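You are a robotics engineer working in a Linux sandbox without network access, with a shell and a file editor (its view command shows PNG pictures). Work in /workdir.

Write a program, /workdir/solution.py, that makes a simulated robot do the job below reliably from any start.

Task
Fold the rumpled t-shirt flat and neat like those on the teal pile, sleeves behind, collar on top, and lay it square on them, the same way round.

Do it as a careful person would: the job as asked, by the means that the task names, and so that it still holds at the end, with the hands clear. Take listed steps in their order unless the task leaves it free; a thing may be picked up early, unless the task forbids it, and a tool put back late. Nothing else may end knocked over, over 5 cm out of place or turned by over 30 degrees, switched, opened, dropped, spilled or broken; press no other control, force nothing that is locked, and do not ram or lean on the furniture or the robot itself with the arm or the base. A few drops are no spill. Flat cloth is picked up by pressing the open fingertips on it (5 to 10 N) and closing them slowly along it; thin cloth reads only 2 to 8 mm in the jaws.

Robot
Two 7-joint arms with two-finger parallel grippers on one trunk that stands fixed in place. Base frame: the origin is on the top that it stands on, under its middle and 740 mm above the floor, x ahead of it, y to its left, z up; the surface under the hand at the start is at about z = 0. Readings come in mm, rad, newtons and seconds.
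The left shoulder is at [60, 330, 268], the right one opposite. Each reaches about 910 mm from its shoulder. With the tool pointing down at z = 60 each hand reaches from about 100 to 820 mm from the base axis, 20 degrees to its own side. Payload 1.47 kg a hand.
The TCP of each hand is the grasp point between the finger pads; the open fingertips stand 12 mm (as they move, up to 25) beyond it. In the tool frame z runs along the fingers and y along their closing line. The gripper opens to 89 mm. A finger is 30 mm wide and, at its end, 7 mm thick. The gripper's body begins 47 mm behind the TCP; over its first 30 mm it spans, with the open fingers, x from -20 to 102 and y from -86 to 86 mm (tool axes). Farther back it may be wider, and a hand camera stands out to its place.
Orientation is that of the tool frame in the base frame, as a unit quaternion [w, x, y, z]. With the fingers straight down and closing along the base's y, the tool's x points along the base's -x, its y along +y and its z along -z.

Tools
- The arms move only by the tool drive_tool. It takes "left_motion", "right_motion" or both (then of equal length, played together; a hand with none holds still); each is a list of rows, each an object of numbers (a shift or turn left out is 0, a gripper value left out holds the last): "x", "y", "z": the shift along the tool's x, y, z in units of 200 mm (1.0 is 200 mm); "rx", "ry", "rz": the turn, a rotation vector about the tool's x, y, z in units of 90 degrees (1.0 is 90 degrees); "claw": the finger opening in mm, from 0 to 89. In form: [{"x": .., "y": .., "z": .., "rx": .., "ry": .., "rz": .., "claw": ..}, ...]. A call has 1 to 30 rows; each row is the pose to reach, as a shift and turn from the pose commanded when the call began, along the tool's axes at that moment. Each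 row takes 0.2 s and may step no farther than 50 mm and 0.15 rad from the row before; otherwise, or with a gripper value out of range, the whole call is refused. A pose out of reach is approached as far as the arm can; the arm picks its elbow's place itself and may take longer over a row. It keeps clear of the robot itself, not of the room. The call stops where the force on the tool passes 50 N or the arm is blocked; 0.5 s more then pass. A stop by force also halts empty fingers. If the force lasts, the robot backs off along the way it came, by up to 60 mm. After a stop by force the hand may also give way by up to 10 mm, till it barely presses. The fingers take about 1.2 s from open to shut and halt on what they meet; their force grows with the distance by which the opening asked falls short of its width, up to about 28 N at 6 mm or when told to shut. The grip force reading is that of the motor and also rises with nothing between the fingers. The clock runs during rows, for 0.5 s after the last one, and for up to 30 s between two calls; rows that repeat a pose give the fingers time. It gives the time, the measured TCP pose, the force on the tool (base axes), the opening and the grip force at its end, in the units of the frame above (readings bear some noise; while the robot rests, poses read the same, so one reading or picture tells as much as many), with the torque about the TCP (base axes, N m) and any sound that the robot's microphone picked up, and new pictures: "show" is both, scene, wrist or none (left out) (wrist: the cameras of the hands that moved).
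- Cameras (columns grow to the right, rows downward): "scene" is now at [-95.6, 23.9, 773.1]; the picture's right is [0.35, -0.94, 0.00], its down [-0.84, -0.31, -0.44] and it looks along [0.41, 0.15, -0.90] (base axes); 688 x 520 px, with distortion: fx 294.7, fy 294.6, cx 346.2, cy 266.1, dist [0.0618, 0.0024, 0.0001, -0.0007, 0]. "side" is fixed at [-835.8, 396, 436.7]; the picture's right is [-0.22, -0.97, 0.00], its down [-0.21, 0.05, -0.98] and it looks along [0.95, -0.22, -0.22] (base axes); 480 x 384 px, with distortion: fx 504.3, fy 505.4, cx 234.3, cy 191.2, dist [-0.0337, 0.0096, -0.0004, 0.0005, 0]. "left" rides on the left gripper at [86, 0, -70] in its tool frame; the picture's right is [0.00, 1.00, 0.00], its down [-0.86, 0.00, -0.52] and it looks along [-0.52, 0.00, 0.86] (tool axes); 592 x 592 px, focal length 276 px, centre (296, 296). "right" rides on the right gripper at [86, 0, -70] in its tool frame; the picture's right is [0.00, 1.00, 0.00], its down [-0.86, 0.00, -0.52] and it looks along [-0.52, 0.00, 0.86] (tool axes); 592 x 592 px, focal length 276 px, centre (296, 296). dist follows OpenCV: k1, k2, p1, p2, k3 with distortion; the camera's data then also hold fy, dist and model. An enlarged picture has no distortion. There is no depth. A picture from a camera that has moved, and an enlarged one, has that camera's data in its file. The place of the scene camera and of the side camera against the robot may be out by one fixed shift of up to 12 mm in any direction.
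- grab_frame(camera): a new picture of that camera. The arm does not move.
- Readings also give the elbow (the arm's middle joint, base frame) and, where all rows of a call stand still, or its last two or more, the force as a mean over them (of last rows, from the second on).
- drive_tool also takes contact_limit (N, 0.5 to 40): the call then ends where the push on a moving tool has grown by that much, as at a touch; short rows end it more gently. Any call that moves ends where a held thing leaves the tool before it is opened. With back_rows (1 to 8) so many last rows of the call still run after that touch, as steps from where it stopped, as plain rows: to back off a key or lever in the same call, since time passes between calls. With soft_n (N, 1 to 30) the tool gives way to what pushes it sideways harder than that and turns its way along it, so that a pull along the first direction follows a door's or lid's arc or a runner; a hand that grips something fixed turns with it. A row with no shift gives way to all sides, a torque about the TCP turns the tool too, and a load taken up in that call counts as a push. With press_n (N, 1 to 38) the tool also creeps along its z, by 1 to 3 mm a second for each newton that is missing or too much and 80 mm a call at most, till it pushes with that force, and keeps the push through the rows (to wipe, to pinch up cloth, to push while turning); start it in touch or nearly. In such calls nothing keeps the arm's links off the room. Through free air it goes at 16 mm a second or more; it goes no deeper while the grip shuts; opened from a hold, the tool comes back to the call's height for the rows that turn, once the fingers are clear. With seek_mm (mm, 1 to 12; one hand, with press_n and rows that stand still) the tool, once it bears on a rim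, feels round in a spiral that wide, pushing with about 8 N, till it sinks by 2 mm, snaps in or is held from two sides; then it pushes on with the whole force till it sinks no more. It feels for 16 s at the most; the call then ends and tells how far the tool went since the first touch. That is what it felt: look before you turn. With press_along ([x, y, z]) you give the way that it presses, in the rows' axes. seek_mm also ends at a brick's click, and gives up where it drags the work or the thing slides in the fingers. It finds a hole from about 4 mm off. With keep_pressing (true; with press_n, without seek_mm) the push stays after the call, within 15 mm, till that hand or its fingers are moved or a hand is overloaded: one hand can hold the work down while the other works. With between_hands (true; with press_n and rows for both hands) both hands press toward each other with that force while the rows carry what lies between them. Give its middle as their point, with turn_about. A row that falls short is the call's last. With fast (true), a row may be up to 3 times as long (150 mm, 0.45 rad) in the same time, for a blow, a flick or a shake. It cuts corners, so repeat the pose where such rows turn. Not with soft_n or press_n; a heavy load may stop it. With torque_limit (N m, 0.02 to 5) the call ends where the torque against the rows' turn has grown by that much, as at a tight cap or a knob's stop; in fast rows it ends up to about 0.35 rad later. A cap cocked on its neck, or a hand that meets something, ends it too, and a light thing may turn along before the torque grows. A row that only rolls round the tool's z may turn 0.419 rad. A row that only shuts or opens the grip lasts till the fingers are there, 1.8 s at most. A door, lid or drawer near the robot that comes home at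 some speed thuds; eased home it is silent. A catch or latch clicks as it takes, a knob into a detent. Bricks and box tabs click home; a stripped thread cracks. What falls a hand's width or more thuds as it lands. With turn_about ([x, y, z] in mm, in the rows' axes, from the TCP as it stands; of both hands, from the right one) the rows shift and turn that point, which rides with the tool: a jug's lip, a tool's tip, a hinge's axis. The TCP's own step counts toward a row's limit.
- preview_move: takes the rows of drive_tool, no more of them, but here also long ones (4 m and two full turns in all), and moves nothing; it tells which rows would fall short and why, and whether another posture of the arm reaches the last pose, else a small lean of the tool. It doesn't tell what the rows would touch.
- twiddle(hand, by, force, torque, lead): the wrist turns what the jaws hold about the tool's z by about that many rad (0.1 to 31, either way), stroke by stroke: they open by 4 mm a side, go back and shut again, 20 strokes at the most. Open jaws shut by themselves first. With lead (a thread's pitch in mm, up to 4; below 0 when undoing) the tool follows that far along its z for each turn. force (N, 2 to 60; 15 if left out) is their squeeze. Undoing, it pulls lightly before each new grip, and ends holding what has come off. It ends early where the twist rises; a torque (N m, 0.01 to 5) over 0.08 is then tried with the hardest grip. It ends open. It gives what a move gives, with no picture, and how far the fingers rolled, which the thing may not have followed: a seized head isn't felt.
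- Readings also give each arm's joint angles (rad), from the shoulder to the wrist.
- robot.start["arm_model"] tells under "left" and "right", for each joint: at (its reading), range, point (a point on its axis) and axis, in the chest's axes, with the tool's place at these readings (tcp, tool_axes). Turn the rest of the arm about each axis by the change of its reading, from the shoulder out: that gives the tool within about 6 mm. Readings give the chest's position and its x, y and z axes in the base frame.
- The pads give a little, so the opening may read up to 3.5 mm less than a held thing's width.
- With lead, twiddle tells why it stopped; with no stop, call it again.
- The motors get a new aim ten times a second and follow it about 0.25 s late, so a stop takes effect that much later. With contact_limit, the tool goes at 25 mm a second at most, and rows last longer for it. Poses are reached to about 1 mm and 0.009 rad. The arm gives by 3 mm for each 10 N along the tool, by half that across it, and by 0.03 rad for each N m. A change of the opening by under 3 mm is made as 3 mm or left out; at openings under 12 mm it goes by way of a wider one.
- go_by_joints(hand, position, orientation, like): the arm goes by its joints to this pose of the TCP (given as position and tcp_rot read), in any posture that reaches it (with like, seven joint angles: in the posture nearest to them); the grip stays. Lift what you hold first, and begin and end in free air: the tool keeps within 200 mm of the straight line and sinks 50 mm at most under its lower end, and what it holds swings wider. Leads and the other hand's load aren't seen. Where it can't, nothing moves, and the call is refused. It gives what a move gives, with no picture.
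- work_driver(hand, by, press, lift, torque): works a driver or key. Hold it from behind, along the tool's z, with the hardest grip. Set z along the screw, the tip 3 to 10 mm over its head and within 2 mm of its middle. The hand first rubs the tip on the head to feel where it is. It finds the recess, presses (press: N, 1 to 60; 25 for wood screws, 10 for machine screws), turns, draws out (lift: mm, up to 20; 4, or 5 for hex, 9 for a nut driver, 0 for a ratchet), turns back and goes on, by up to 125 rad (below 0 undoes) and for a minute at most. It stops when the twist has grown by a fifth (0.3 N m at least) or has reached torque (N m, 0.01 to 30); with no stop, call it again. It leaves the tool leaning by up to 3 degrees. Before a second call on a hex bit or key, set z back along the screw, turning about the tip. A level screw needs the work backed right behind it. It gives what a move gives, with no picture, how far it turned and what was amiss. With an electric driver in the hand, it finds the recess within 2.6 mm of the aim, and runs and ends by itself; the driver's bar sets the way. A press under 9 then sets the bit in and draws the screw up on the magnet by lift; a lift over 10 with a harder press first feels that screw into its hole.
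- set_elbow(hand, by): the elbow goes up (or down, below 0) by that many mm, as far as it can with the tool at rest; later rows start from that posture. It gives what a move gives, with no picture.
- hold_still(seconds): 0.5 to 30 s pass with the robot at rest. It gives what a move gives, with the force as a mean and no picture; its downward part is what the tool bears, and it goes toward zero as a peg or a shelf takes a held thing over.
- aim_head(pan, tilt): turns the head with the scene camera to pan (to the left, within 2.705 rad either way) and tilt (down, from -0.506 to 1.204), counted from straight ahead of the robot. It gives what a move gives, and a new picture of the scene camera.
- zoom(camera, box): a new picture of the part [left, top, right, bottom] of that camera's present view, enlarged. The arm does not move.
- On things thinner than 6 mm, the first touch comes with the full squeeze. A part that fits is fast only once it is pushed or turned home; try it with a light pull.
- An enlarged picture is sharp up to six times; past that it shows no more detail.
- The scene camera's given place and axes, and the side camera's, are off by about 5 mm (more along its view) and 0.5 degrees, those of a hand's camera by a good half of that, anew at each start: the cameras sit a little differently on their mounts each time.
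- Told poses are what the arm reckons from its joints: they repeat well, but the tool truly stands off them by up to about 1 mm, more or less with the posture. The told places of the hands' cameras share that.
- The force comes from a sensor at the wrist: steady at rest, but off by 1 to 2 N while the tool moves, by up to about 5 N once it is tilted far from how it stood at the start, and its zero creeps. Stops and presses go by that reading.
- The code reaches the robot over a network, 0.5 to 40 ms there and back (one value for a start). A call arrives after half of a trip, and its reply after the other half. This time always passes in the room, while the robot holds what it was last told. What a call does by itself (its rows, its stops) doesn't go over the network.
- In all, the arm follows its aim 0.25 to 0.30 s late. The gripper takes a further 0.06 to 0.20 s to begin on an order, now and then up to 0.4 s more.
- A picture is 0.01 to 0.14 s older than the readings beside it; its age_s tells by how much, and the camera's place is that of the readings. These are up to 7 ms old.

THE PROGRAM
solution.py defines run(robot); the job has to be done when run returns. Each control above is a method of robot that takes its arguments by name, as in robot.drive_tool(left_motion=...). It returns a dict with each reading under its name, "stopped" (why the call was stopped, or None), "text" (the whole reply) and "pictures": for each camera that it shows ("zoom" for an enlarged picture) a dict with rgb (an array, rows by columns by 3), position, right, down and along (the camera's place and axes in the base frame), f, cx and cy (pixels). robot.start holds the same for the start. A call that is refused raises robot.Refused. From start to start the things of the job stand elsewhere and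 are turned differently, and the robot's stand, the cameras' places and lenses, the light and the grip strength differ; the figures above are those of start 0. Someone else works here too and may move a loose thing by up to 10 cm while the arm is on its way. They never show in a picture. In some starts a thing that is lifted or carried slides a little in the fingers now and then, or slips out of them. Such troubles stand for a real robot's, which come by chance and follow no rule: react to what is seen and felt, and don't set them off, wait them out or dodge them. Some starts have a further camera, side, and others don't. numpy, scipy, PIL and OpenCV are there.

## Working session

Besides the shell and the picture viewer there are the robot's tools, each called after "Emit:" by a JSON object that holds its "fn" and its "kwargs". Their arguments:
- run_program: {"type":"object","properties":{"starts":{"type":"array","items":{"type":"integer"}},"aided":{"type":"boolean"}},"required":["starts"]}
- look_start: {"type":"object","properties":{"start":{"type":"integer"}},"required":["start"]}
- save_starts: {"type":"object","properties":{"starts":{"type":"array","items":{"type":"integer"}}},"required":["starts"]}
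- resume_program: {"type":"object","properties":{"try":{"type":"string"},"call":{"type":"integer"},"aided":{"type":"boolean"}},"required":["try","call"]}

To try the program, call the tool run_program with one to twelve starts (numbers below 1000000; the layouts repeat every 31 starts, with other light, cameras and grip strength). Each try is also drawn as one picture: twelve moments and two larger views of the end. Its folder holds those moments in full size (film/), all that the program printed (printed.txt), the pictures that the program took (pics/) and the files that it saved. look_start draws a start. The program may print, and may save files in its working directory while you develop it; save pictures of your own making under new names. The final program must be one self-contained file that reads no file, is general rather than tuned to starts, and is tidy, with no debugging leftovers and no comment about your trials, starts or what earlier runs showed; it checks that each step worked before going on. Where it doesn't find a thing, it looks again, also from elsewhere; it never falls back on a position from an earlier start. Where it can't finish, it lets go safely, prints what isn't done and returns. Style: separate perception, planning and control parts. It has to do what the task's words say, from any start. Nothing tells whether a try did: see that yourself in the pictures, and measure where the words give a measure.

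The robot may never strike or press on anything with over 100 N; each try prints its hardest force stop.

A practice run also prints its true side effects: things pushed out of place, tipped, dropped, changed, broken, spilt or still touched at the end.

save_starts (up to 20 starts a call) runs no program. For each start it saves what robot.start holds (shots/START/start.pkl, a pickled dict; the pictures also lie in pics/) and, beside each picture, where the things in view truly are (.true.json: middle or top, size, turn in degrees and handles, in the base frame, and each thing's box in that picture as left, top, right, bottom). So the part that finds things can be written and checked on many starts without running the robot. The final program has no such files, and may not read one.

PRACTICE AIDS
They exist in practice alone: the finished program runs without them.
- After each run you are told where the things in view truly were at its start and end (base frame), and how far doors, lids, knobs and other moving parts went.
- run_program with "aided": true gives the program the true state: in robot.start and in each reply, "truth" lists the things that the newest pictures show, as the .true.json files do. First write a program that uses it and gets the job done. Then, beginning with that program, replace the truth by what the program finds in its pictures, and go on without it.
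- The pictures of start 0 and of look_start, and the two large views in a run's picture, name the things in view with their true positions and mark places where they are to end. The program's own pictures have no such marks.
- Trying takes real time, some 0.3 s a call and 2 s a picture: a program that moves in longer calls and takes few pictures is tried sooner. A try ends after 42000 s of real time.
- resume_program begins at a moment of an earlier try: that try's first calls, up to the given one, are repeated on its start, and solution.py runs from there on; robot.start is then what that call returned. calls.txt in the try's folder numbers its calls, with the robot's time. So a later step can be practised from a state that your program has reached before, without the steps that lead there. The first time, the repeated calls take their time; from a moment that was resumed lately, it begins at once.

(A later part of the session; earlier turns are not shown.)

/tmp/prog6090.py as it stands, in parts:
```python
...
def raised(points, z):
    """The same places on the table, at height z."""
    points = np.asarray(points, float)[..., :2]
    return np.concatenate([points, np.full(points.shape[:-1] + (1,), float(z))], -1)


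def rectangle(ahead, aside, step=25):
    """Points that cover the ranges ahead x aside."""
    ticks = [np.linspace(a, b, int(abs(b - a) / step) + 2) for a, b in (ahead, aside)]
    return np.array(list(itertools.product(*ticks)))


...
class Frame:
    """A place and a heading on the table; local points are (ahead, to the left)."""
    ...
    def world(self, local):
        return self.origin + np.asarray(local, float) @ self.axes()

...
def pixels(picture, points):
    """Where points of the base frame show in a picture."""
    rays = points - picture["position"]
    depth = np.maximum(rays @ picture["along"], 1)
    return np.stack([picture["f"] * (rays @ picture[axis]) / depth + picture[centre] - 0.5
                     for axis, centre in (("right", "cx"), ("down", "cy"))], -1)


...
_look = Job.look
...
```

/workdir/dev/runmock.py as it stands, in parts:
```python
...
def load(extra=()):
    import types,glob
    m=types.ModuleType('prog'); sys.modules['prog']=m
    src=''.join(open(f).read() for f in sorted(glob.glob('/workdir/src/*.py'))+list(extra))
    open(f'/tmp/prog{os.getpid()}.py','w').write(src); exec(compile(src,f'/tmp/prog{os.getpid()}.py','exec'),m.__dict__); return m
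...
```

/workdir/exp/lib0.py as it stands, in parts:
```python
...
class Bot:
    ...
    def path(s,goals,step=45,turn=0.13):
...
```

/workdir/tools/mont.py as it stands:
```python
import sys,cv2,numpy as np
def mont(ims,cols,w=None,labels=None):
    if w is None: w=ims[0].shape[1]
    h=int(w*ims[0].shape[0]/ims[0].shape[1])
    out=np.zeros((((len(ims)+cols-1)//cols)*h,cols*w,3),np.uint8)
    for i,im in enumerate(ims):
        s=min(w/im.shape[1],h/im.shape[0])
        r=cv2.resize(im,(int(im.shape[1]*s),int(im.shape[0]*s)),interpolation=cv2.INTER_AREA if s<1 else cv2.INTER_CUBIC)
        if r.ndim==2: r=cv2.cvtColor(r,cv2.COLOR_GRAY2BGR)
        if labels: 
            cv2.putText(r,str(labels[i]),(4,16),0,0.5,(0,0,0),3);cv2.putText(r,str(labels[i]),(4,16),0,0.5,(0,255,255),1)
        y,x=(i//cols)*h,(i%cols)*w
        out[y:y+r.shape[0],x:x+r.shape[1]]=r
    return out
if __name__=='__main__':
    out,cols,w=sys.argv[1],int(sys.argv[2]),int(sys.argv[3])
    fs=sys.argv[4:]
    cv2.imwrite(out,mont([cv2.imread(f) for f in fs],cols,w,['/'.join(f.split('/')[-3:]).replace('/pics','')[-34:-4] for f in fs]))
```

View /workdir/view/a.png

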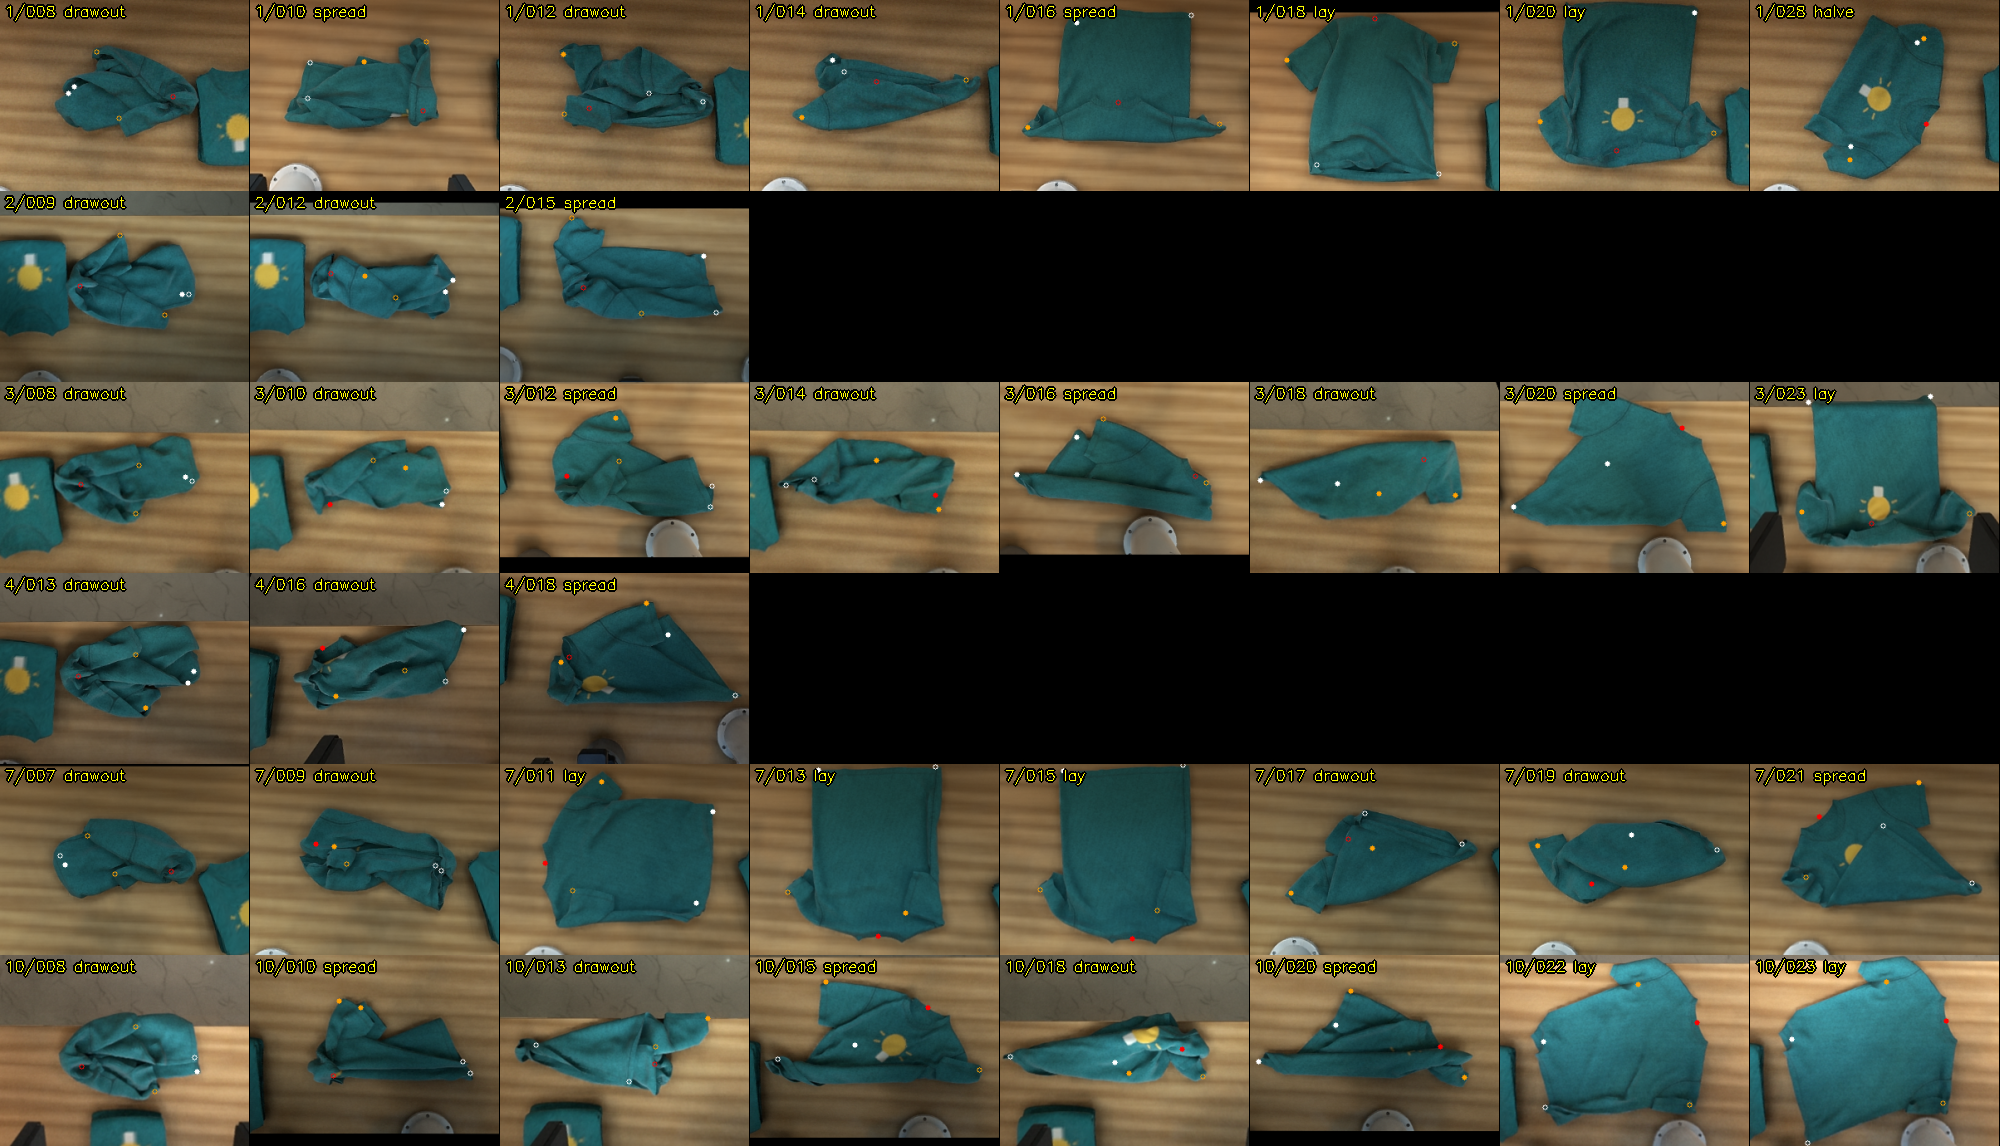

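```bash
cd /workdir; cat > dev/log.sh <<'E'
#!/bin/bash
r=$1; shift
for s in "$@"; do echo "=== $s"; grep -v "held\|truth\|print_in\| None$\|changed by as much\|pinched" /workdir/runs/${r}_start$s/log.txt | sed 's/np.float64//g; s/array//g; s/F=\[[^]]*\]//g; s/\.0\b//g; s/  */ /g; s/(.left., .right.)//; s/\/[0-9]*\/#/#/; s/{.*}$//; s/shirt (picture \([0-9]*\)) at .* area/pic\1 area/' | cut -c1-150; done
E
chmod +x dev/log.sh; dev/log.sh 011 12 16 22 25 26 29;  python dev/states.py 011 12 16 22 25 26 29; grep -m1 -A1 ERRAND runs/010_start{1,2,3,7}/log.txt | cut -c1-200
```

```text
=== 12
[25s#12] pile (([254.7, 136.4]), (151.8), [('left', 1), ('left', -1), ('right', 1), ('right', -1)]) [([249, 135, 31], 152), ([256, 136, 10], 149)]
[40s#17] pic5 area 357 seen 1.00 len 272
[40s#17] ERRAND draw out 0 ('right',) pinch [ 297. -370. 0.] -67 0 landing [ 330. -555. 550.] [330. -60. 25.] -90 
[78s#31] pic7 area 475 seen 1.00 len 349
[78s#31] ERRAND spread 0  pinch [ 350. -164. 0.] 89 314 landing [ 458. -304. 315.] [ 178. -304. 25.] 90 
[123s#54] pic9 area 460 seen 0.99 len 390
[123s#54] ERRAND draw out 0 ('right',) pinch [ 161. -489. 0.] -100 0 landing [ 330. -555. 550.] [330. -60. 25.] -90 
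[163s#76] pic11 area 464 seen 0.95 len 418
[163s#76] an option has no plan
[163s#76] ERRAND draw out 0 ('right',) pinch [400. -6. 0.] 27 0 landing [ 330. -555. 550.] [330. -60. 25.] 90 
[195s#90] pic13 area 409 seen 1.00 len 409
[195s#90] ERRAND spread 0  pinch [ 332. -251. 0.] 90 373 landing [ 458. -304. 315.] [ 178. -304. 25.] 90 
[260s#122] pic16 area 512 seen 0.87 len 426
[260s#122] ERRAND draw out 0 ('right',) pinch [ 157. -103. 0.] 76 0 landing [ 330. -555. 550.] [330. -60. 25.] 90 
[308s#150] pic18 area 360 seen 1.00 len 426
[308s#150] ERRAND spread 0  pinch [ 305. -251. 0.] 82 391 landing [ 458. -304. 315.] [ 178. -304. 25.] 90 
[362s#175] pic20 area 816 seen 0.93 len 427
[362s#175] shoulders [[414, -343], [210, -487]]
[362s#175] hem [[148, -497], [141, -215]]
[362s#175] an option has no plan
[362s#175] ERRAND lay -1  pinch [ 145. -356. 0.] 91 283 landing [ 461. -226. 412.] [ 159. -226. 25.] 90 
[370s#179] Trying again: go_by_joints was refused: it found no way there; nothing moved
[377s#183] pic21 area 816 seen 0.93 len 427
[377s#183] shoulders [[414, -343], [210, -487]]
[377s#183] hem [[148, -497], [141, -215]]
[377s#183] an option has no plan
[377s#183] ERRAND lay -1  pinch [ 145. -356. 0.] 91 283 landing [ 461. -226. 412.] [ 159. -226. 25.] 90 
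[386s#187] Trying again: go_by_joints was refused: it found no way there; nothing moved
[386s#187] The shirt is not folded on the pile: the shirt would not come out neat
=== 16
[25s#12] pile (([259.6, 118.2]), (-148.8), [('left', 1), ('right', 1), ('right', -1)]) [([259, 118, 31], 210), ([257, 129, 10], 208)]
[39s#19] pic5 area 347 seen 0.97 len 253
[39s#19] ERRAND draw out 0 ('right',) pinch [ 372. -206. 0.] -63 0 landing [ 330. -555. 550.] [330. -60. 25.] -90 
[73s#35] pic7 area 505 seen 1.00 len 345
[73s#35] ERRAND spread 0  pinch [ 349. -151. 0.] 100 310 landing [ 515. -324. 315.] [ 235. -324. 25.] 90 
[124s#58] pic9 area 560 seen 1.00 len 388
[124s#58] hem [[336, -453], [358, -205]]
[124s#58] ERRAND lay -1  pinch [ 347. -329. 0.] 85 249 landing [ 511. -245. 412.] [ 159. -245. 25.] 90 
[169s#78] pic11 area 1140 seen 0.91 len 452
[169s#78] shoulders [[211, -71], [440, -168]]
[169s#78] hem [[128, -419], [386, -410]]
[169s#78] ERRAND lay 1  pinch [ 325. -120. 0.] 157 249 landing [ 511. -245. 387.] [ 159. -245. 25.] 90 
[220s#100] pic14 area 1137 seen 0.88 len 460
[220s#100] hem [[441, -121], [165, -73]]
[220s#100] ERRAND lay -1  pinch [303. -97. 0.] 170 280 landing [ 511. -245. 412.] [ 159. -245. 25.] 90 
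[263s#120] pic16 area 1085 seen 1.00 len 467
[263s#120] ERRAND draw out 0 ('right',) pinch [ 154. -424. 0.] -94 0 landing [ 330. -555. 550.] [330. -60. 25.] -90 
[307s#140] pic18 area 492 seen 1.00 len 468
[307s#140] ERRAND spread 0  pinch [ 336. -256. 0.] 94 433 landing [ 515. -324. 315.] [ 235. -324. 25.] 90 
[362s#164] pic20 area 419 seen 1.00 len 519
[362s#164] ERRAND draw out 0 ('right',) pinch [221. -97. 0.] 106 0 landing [ 330. -555. 550.] [330. -60. 25.] 90 
[407s#183] pic22 area 497 seen 1.00 len 491
[407s#183] shoulders [[273, -457], [295, -209]]
[407s#183] ERRAND lay 1  pinch [ 284. -333. 0.] 85 249 landing [ 511. -245. 387.] [ 159. -245. 25.] 90 
[444s#200] The shirt is not folded on the pile: the shirt would not come out neat
=== 22
[19s#10] pile (([283.1, 153.5]), (178.8), [('left', 1), ('right', 1), ('right', -1)]) [([285, 154, 31], 178), ([286, 165, 10], 176)]
[40s#21] pic6 area 374 seen 0.85 len 276
[40s#21] ERRAND draw out 0 ('right',) pinch [ 256. -174. 0.] -49 0 landing [ 330. -496. 550.] [330. -1. 25.] -90 
[86s#45] pic9 area 534 seen 0.87 len 340
[86s#45] ERRAND spread 0  pinch [ 362. -117. 0.] 104 305 landing [ 477. -245. 315.] [ 197. -245. 25.] 90 
[133s#68] pic11 area 509 seen 1.00 len 418
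[133s#68] hem [[163, -118], [157, -396]]
[133s#68] an option has no plan
[133s#68] ERRAND draw out 0 ('right',) pinch [ 195. -431. 0.] -88 0 landing [ 330. -496. 550.] [330. -1. 25.] -90 
[177s#94] pic13 area 409 seen 0.94 len 370
[177s#94] an option has no plan
[177s#94] ERRAND draw out 0 ('right',) pinch [302. 34. 0.] 81 0 landing [ 330. -496. 550.] [330. -1. 25.] 90 
[221s#113] pic15 area 567 seen 1.00 len 447
[221s#113] ERRAND spread 0  pinch [ 329. -189. 0.] 89 411 landing [ 477. -245. 315.] [ 197. -245. 25.] 90 
[266s#137] pic17 area 720 seen 1.00 len 498
[266s#137] hem [[367, -191], [174, -49]]
[266s#137] ERRAND lay -1  pinch [ 270. -120. 0.] 143 240 landing [ 461. -167. 412.] [ 159. -167. 25.] 90 
[318s#163] pic20 area 1137 seen 0.83 len 472
[318s#163] body ([234, -161], -2)
[318s#163] end_places [[439, -45], [415, -294]]
[318s#163] ERRAND lay 1  pinch [ 427. -169. 0.] 85 250 landing [ 461. -167. 387.] [ 159. -167. 25.] 90 
[358s#182] pic22 area 1064 seen 0.91 len 453
[358s#182] body ([306, -182], 174)
[358s#182] end_places [[395, -327], [427, -57]]
[358s#182] ERRAND lay -1  pinch [ 411. -192. 0.] 83 272 landing [ 461. -167. 412.] [ 159. -167. 25.] 90 
[400s#206] pic25 area 1047 seen 0.80 len 422
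[400s#206] body ([246, -171], 0)
[400s#206] end_places [[433, -48], [399, -297]]
[400s#206] ERRAND lay 1  pinch [ 416. -172. 0.] 82 252 landing [ 461. -167. 387.] [ 159. -167. 25.] 90 
[436s#221] The shirt is not folded on the pile: the shirt would not come out neat
=== 25
[19s#10] pile (([269.6, 206.6]), (-149.1), [('left', 1), ('right', 1)]) [([272, 210, 31], 210), ([269, 221, 10], 208)]
[35s#17] pic5 area 358 seen 0.98 len 270
[35s#17] ERRAND draw out 0 ('right',) pinch [ 374. -247. 0.] -63 0 landing [ 330. -456. 550.] [330. 39. 25.] -90 
[74s#33] pic7 area 442 seen 1.00 len 349
[74s#33] ERRAND spread 0  pinch [350. -66. 0.] 91 314 landing [ 515. -226. 315.] [ 235. -226. 25.] 90 
[119s#56] pic10 area 467 seen 0.87 len 399
[119s#56] ERRAND draw out 0 ('right',) pinch [ 229. -409. 0.] -79 0 landing [ 330. -456. 550.] [330. 39. 25.] -90 
[164s#80] pic12 area 493 seen 1.00 len 391
[164s#80] ERRAND spread 0  pinch [359. -82. 0.] 90 355 landing [ 515. -226. 315.] [ 235. -226. 25.] 90 
[204s#101] pic14 area 484 seen 1.00 len 447
[204s#101] ERRAND draw out 0 ('right',) pinch [ 224. -437. 0.] -84 0 landing [ 330. -456. 550.] [330. 39. 25.] -90 
[248s#126] pic16 area 520 seen 1.00 len 413
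[248s#126] ERRAND spread 0  pinch [ 317. -105. 0.] 83 377 landing [ 515. -226. 315.] [ 235. -226. 25.] 90 
[297s#151] pic18 area 755 seen 1.00 len 477
[297s#151] ERRAND draw out 0 ('right',) pinch [215. 33. 0.] 102 0 landing [ 330. -456. 550.] [330. 39. 25.] 90 
[339s#172] pic20 area 685 seen 1.00 len 473
[339s#172] ERRAND spread 0  pinch [ 313. -192. 0.] 85 438 landing [ 515. -226. 315.] [ 235. -226. 25.] 90 
[390s#197] pic23 area 710 seen 0.91 len 493
[390s#197] ERRAND draw out 0 ('right',) pinch [ 204. -432. 0.] -79 0 landing [ 330. -456. 550.] [330. 39. 25.] -90 
[426s#214] The shirt is not folded on the pile: the shirt would not come out neat
=== 26
[22s#9] pile (([ 240.3, -105.4]), (5.1), [('left', 1), ('right', 1)]) [([242, -106, 31], 5), ([244, -111, 10], 2)]
[39s#18] pic5 area 359 seen 0.99 len 272
[39s#18] ERRAND draw out 0 ('left',) pinch [199. 291. 0.] 106 0 landing [ 482. -260. 550.] [482. 235. 25.] 90 
[76s#35] pic7 area 420 seen 1.00 len 384
[76s#35] ERRAND spread 0  pinch [472. 57. 0.] 87 349 landing [534. 285. 315.] [254. 285. 25.] 90 
[126s#59] pic9 area 710 seen 0.91 len 420
[126s#59] ERRAND draw out 0 ('left',) pinch [244. 88. 0.] -118 0 landing [ 482. -260. 550.] [482. 235. 25.] -90 
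[159s#73] pic11 area 551 seen 1.00 len 401
[159s#73] ERRAND spread 0  pinch [439. 124. 0.] 74 367 landing [534. 285. 315.] [254. 285. 25.] 90 
[204s#95] pic13 area 773 seen 0.98 len 450
[204s#95] shoulders [[468, 219], [251, 91]]
[204s#95] ERRAND lay 1  pinch [359. 155. 0.] 31 252 landing [606. 226. 387.] [254. 226. 25.] 90 
[252s#116] pic15 area 960 seen 0.98 len 459
[252s#116] body ([440, 208], 191)
[252s#116] end_places [[577, 96], [535, 365]]
[252s#116] an option has no plan
[252s#116] hem [[527, 364], [295, 318]]
[252s#116] ERRAND lay -1  pinch [411. 341. 0.] 11 236 landing [593. 265. 412.] [216. 265. 25.] 90 
[295s#139] pic17 area 1171 seen 1.00 len 489
[295s#139] hem [[201, 404], [445, 408]]
[295s#139] an option has no plan
[295s#139] ERRAND draw out 0 ('left',) pinch [195. 403. 0.] 193 0 landing [ 482. -260. 550.] [482. 235. 25.] 270 
[338s#160] pic19 area 482 seen 1.00 len 430
[338s#160] ERRAND spread 0  pinch [478. 64. 0.] 92 394 landing [534. 285. 315.] [254. 285. 25.] 90 
[384s#182] pic21 area 612 seen 0.93 len 486
[384s#182] ERRAND draw out 0 ('left',) pinch [278. 510. 0.] 56 0 landing [ 482. -260. 550.] [482. 235. 25.] 90 
[415s#196] The shirt is not folded on the pile: the shirt would not come out neat
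=== 29
[24s#12] pile (([235.9, 130.7]), (-165.6), [('left', 1), ('right', 1)]) [([240, 135, 31], 193), ([238, 137, 10], 191)]
[48s#23] pic6 area 358 seen 1.00 len 273
[48s#23] ERRAND draw out 0 ('right',) pinch [ 238. -328. 0.] -37 0 landing [ 330. -515. 550.] [330. -20. 25.] -90 
[85s#41] pic8 area 562 seen 1.00 len 407
[85s#41] ERRAND spread 0  pinch [ 344. -172. 0.] 104 374 landing [ 515. -265. 315.] [ 235. -265. 25.] 90 
[136s#69] pic11 area 577 seen 1.00 len 459
[136s#69] hem [[364, -253], [264, -454]]
[136s#69] ERRAND lay -1  pinch [ 314. -353. 0.] 64 224 landing [ 511. -226. 412.] [ 159. -226. 25.] 90 
[191s#95] pic14 area 989 seen 0.97 len 419
[191s#95] hem [[137, -80], [135, -365]]
[191s#95] an option has no plan
[191s#95] an option has no plan
[191s#95] ERRAND draw out 0 ('right',) pinch [140. -69. 0.] 156 0 landing [ 330. -515. 550.] [330. -20. 25.] 90 
[238s#121] pic16 area 550 seen 1.00 len 439
[238s#121] ERRAND spread 0  pinch [ 338. -232. 0.] 93 404 landing [ 515. -265. 315.] [ 235. -265. 25.] 90 
[290s#148] pic19 area 950 seen 0.99 len 489
[290s#148] hem [[472, -339], [432, -91]]
[290s#148] ERRAND lay -1  pinch [ 452. -215. 0.] 99 251 landing [ 511. -226. 412.] [ 159. -226. 25.] 90 
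[330s#170] pic22 area 1253 seen 0.71 len 483
[330s#170] body ([240, -217], 0)
[330s#170] fold_line ([308, -220], 0)
[330s#170] ERRAND halve -1  pinch [ 308. -220. 0.] 90 245 landing [ 386. -225. 265.] [280. -41. 12.] 30 
[379s#205] pic31 area 776 seen 0.74 len 416
[379s#205] PACK ([325, -128], -60) length 238 print 100 covers True ('neck', [102, -1], 'own', [[36, 127], [51, -151], [-28, -180], [4, 202]])
[389s#213] pile (([235.7, 129.9]), (-166.2), [('left', 1), ('right', 1)]) [([240, 135, 31], 193), ([238, 137, 10], 191)]
[389s#213] ERRAND stack 0  pinch [391. -59. 0.] 120 134 landing [282. 57. 422.] [282. 55. 56.] 14 
[442s#255] STACKED ['it sticks out over the pile'] 
[442s#255] local corners [[76, -110], [83, 99], [-116, 95], [-103, -113]] neck [96. 4.]
[442s#255] The shirt has to be folded again: it sticks out over the pile
[442s#256] The shirt lies folded on the pile.
runs/010_start1/log.txt:[25s/65] ERRAND draw out ('left',) pinch [185.  95.   0.] 94 0 landing [ 332. -148.  545.] [332. 372.  25.] 90 {'left': 0}
runs/010_start1/log.txt-[42s/260]    pinched l: [185.  97.   3.] o=4.1 F=[0.3, 1.1, 8.1] r: [ 380. -400.  385.] o=88.7 F=[0.3, 0.5, -0.4]
--
runs/010_start2/log.txt:[26s/70] ERRAND draw out ('right',) pinch [ 279. -109.    0.] -86 0 landing [ 332. -324.  545.] [332. 196.  25.] -90 {'right': 1}
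runs/010_start2/log.txt-[38s/233]    pinched l: [380. 399. 385.] o=88.8 F=[0.2, -0.2, 0.0] r: [ 280. -108.   -0.] o=4.0 F=[0.3, 0.6, 5.2]
--
runs/010_start3/log.txt:[22s/60] ERRAND draw out ('right',) pinch [ 157. -193.    0.] -79 0 landing [332.  69. 545.] [ 332. -451.   25.] -90 {'right': 0}
runs/010_start3/log.txt-[36s/347]    pinched l: [380. 400. 385.] o=88.9 F=[0.1, 0.0, 0.0] r: [ 157. -197.    6.] o=4.7 F=[-0.5, 0.4, 7.9]
--
runs/010_start7/log.txt:[18s/45] ERRAND draw out ('left',) pinch [199. 247.   0.] 107 0 landing [ 332. -128.  545.] [332. 392.  25.] 90 {'left': 1}
runs/010_start7/log.txt-[28s/232]    pinched l: [197. 251.   6.] o=4.0 F=[-1.4, -1.1, 8.3] r: [ 380. -400.  385.] o=88.8 F=[0.0, -0.1, -0.1]
```

View /workdir/view/a.png

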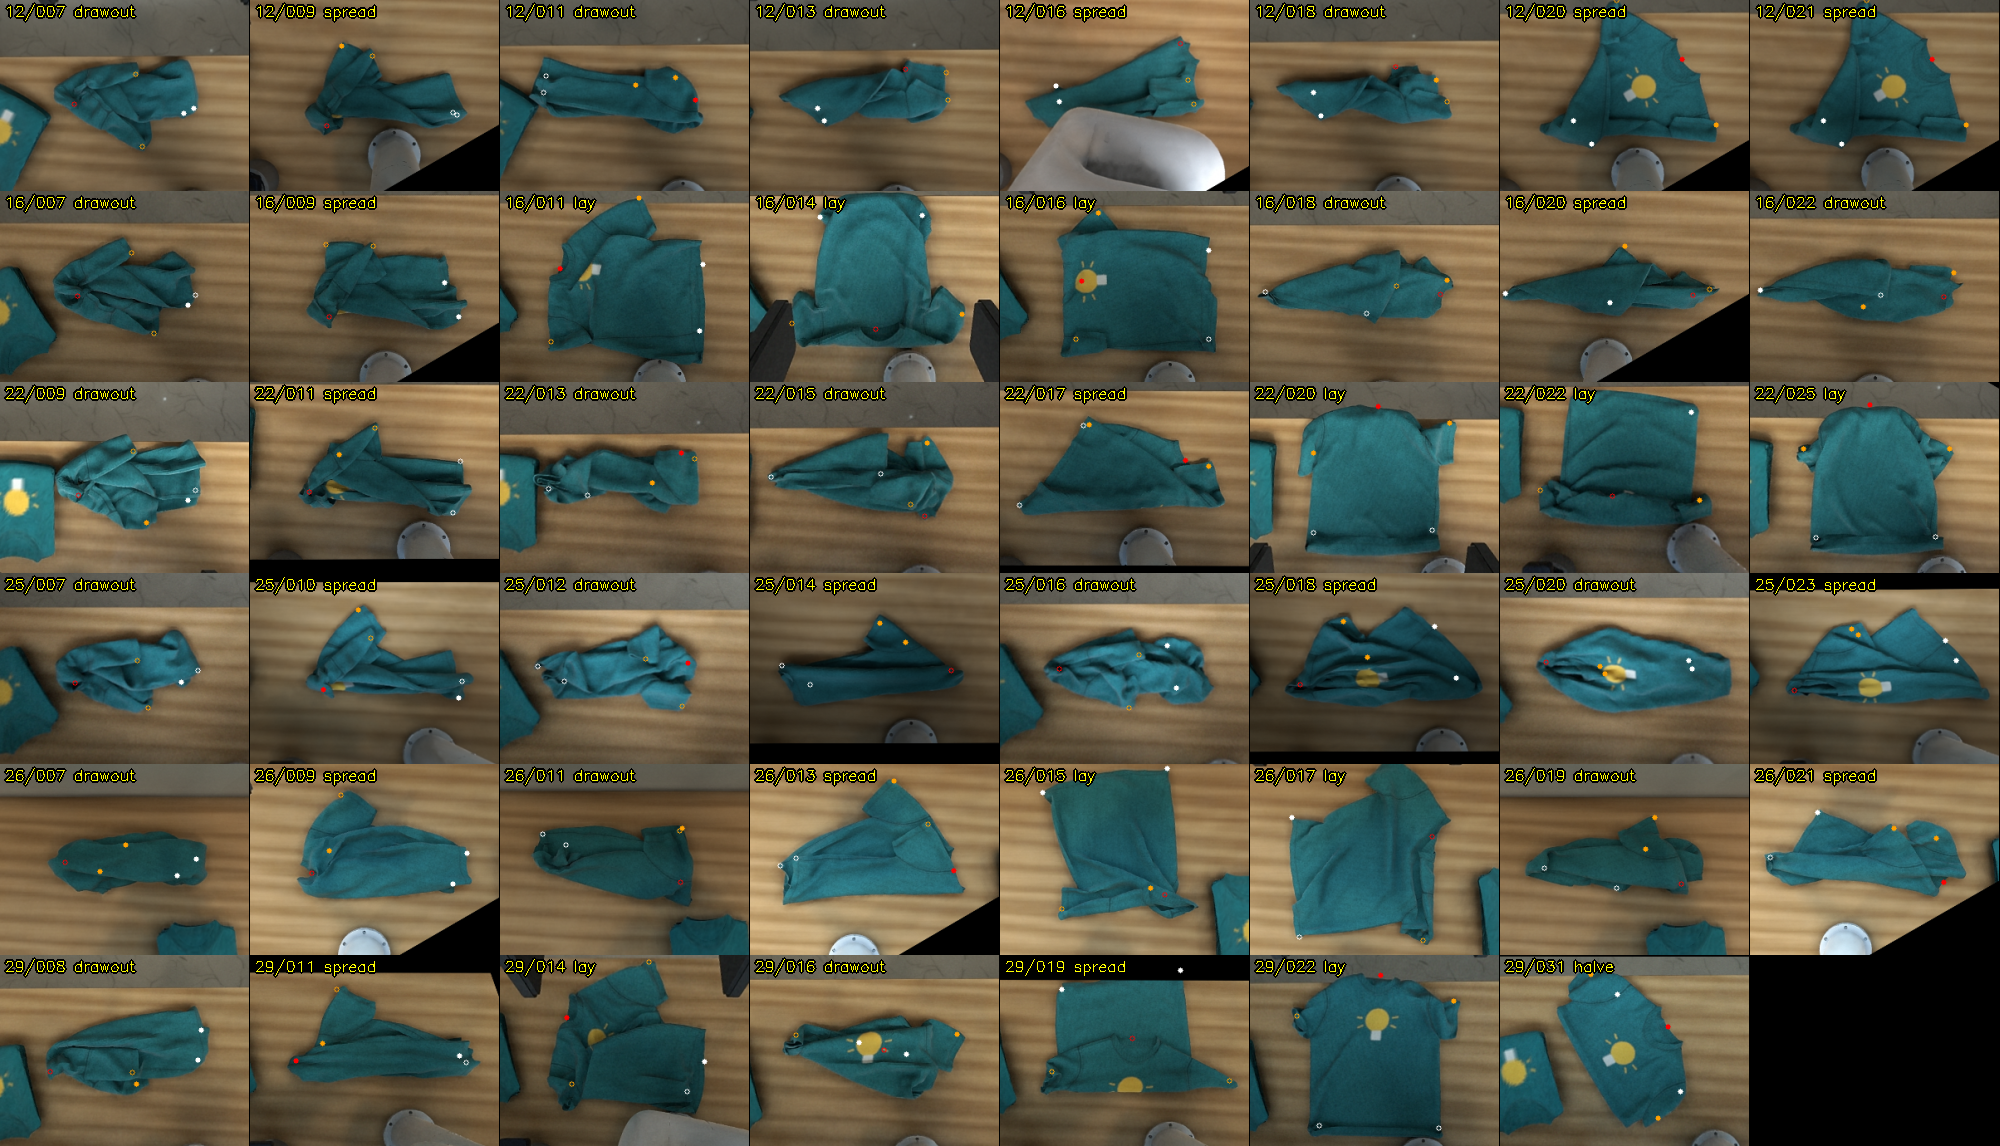

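```bash
cd /workdir; ls runs/011_start29/*.png | tail -24 | xargs -n1 basename | tr '\n' ' '; python tools/mont.py view/a.png 5 400 $(ls runs/011_start29/0{22..50}_*.png 2>/dev/null)
```

```text
026_halve_scene.png 027_halve_scene.png 028_halve_scene.png 029_halve_scene.png 030_look.png 031_look.png 032_look.png 033_pinched_left.png 034_pinched_right.png 035_stack_scene.png 036_held.png 037_stack_scene.png 038_held.png 039_stack_scene.png 040_held.png 041_stack_scene.png 042_held.png 043_stack_scene.png 044_held.png 045_stack_scene.png 046_held.png 047_look.png 048_final_scene.png film.png 
```

View /workdir/view/a.png

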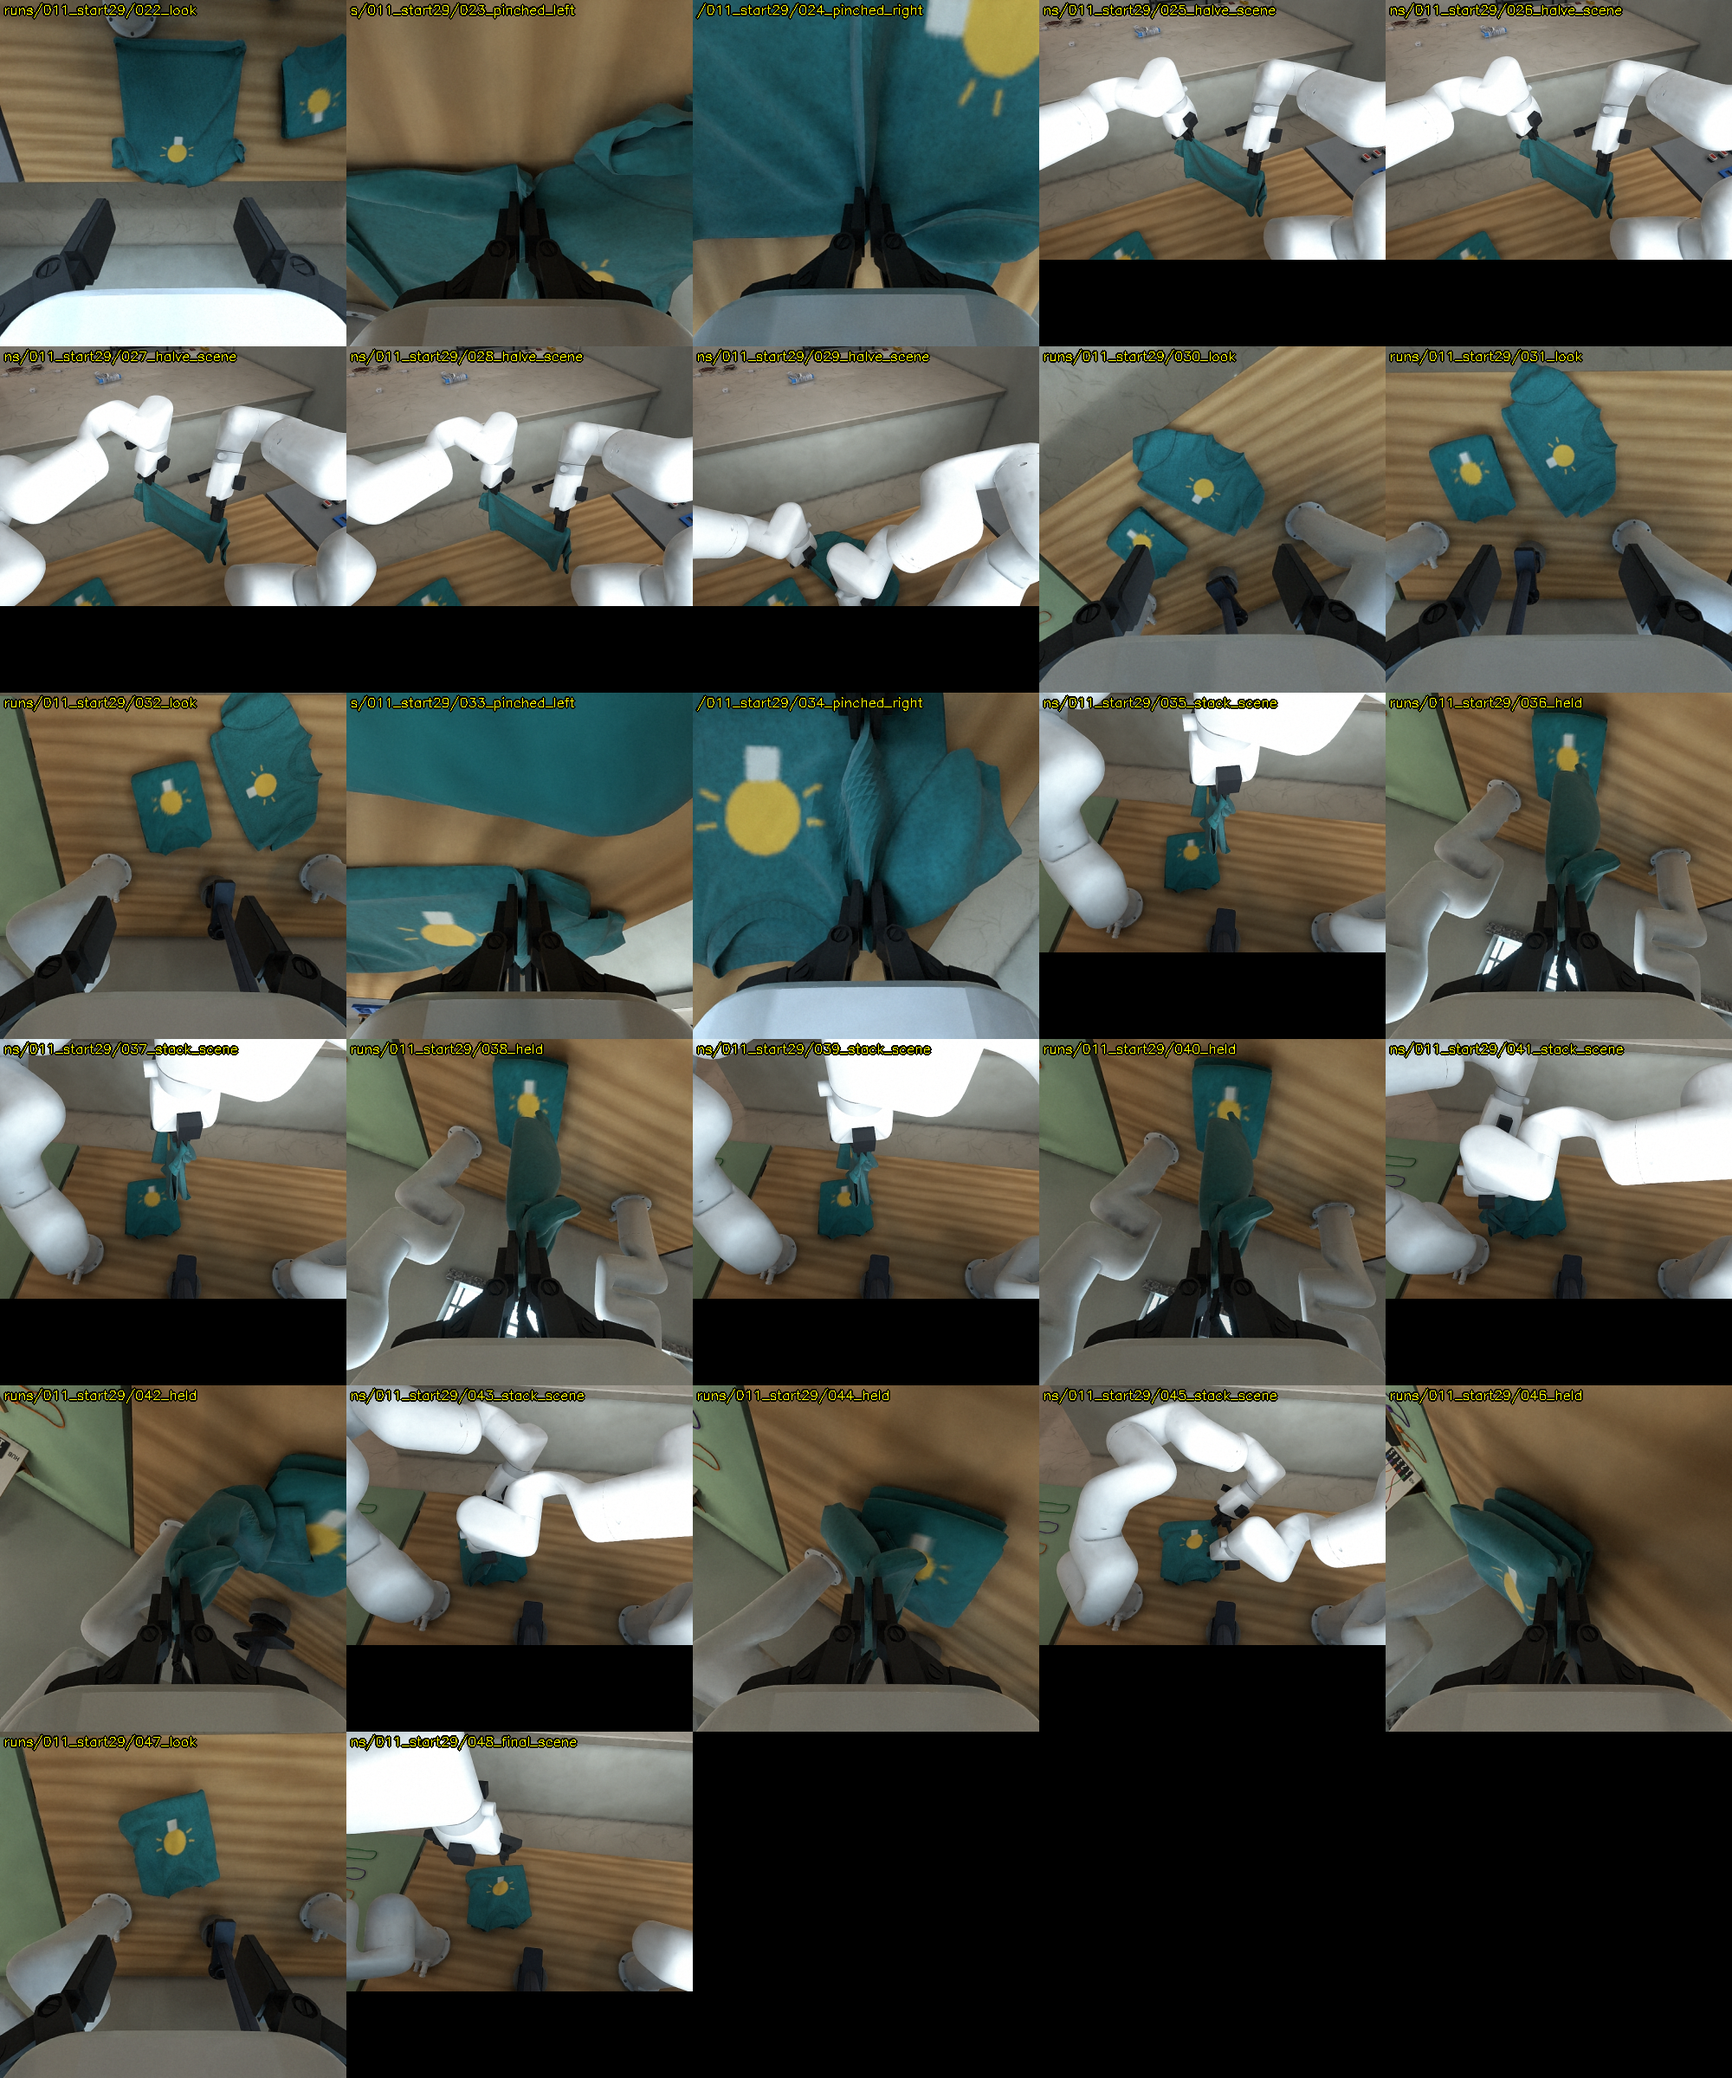

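```bash
cd /workdir; ls runs/011_start29/film runs/011_start29/pics | head -30; cat > dev/final.py <<'E'
"""final.py run starts... : top-down of the stacked shirt with the true pile's outline"""
import sys; sys.path.insert(0,'/workdir/dev'); from looks import *
import ast
def view(f,c,h,z,mm=0.8,half=170):
    d=load(f); F=Frame(np.array(c[:2]),h); g=F.world(half-np.moveaxis(np.indices((int(2*half/mm),)*2),0,-1)*mm)
    im=cv2.remap(d['pic']['rgb'][...,::-1],pixels(d['pic'],raised(g,z)).astype(np.float32),None,cv2.INTER_CUBIC)
    for m,col in((0,(255,255,255)),(15,(0,0,255))): cv2.rectangle(im,(int((half-94.5-m)/mm),int((half-114.5-m)/mm)),(int((half+94.5+m)/mm),int((half+114.5+m)/mm)),col,1)
    return im
if __name__=='__main__':
  ims=[];lab=[]
  for s in sys.argv[2:]:
    F=f'/workdir/runs/{sys.argv[1]}_start{s}' if '_' not in s else f'/workdir/runs/{s}'; L=open(F+'/log.txt').read()
    if 'STACKED' not in L: continue
    f=sorted(glob.glob(F+'/*_look.png'))[-1]; d=load(f); ims.append(view(f,*d['pile'],52)); lab.append(s)
  cv2.imwrite('/workdir/view/a.png',mont(ims,min(4,len(ims)),425,lab))
E
python dev/final.py 011 1 29; cp view/a.png view/b.png; python tools/mont.py view/c.png 5 400 $(ls runs/011_start1/0{20..50}_*.png 2>/dev/null | grep -v "halve_scene\|stack_scene") view/b.png; grep -A1 STACKED runs/011_start1/log.txt; tail -22 runs/011_start1/log.txt | grep "held\|pinched" | cut -c1-200
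```

```text
runs/011_start29/film:
00_0s.png
01_32s.png
02_63s.png
03_80s.png
04_104s.png
05_130s.png
06_171s.png
07_218s.png
08_260s.png
09_307s.png
10_381s.png
11_442s.png

runs/011_start29/pics:
000_left.json
000_left.png
000_right.json
000_right.png
000_scene.json
000_scene.png
000_side.json
000_side.png
005_left.json
005_left.png
009_right.json
009_right.png
015_left.json
015_left.png
020_left.json
[452s/7986/#235] STACKED ['it sticks out over the pile'] {'name': 'teal t-shirt', 'centre': [238.0, -246.0, 48.0], 'corners': [[395.0, -318.0, 50.0], [384.0, -144.0, 51.0], [157.0, -147.0, 55.0], [148.0, -360.0, 18.0]], 'top_z': 81.0, 'own_corners': [[185.0, -285.0, 46.0], [147.0, -292.0, 1.0], [306.0, -182.0, 43.0], [285.0, -261.0, 46.0]], 'lies_open': 0.37, 'neck': [400.0, -228.0, 44.0]}
[452s/7986/#235]    local corners [[104.0, -87.0], [100.0, 87.0], [-127.0, 93.0], [-144.0, -119.0]] neck [113.   2.]
[367s/6678/#172]    held l: [168.  52. 264.] o=4.8 F=[-0.1, 0.2, 0.2] r: [380. -70. 266.] o=3.6 F=[0.2, 0.3, -0.3]
[371s/6804/#177]    held l: [160.  57. 264.] o=4.8 F=[0.8, -0.7, 0.0] r: [387. -74. 266.] o=3.6 F=[-0.7, 0.7, -0.6]
[371s/6807/#178]    held l: [160.  57. 264.] o=4.8 F=[0.8, -0.7, 0.0] r: [387. -74. 266.] o=3.6 F=[-0.7, 0.7, -0.6]
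[373s/6869/#181]    held l: [166.  66. 228.] o=4.8 F=[0.8, -1.0, 0.4] r: [393. -66. 228.] o=3.6 F=[-1.0, 1.0, -0.4]
[376s/6961/#183]    held l: [268. 240.  12.] o=4.8 F=[0.6, -0.5, 0.6] r: [493. 110.  12.] o=3.6 F=[-0.9, 0.6, 0.7]
[416s/7260/#203]    pinched l: [450. 113.   9.] o=4.1 F=[0.8, 0.1, 7.6] r: [385.   4.   5.] o=4.4 F=[-0.3, -0.6, 7.8]
[426s/7483/#209]    held l: [ 191. -157.  423.] o=3.6 F=[0.4, 0.2, 0.1] r: [ 324. -151.  422.] o=4.1 F=[-0.1, -0.2, -0.6]
[427s/7516/#212]    held l: [ 191. -157.  423.] o=3.6 F=[0.3, 0.2, 0.1] r: [ 324. -151.  422.] o=4.1 F=[-0.1, -0.1, -0.5]
[429s/7558/#216]    held l: [ 191. -182.  396.] o=3.6 F=[0.3, 0.5, 0.1] r: [ 325. -176.  397.] o=4.1 F=[-0.4, 0.0, 0.0]
[433s/7642/#220]    held l: [ 198. -361.  225.] o=3.6 F=[0.4, 0.9, -0.2] r: [ 332. -356.  225.] o=4.1 F=[-0.1, 0.2, -0.5]
[435s/7693/#223]    held l: [ 194. -255.  146.] o=3.6 F=[-0.1, 0.3, -0.1] r: [ 327. -249.  146.] o=4.1 F=[0.1, -0.2, -0.6]
[437s/7751/#226]    held l: [ 189. -155.   57.] o=3.6 F=[0.2, 0.3, 1.0] r: [ 323. -149.   56.] o=4.1 F=[0.5, -0.7, -0.1]
```

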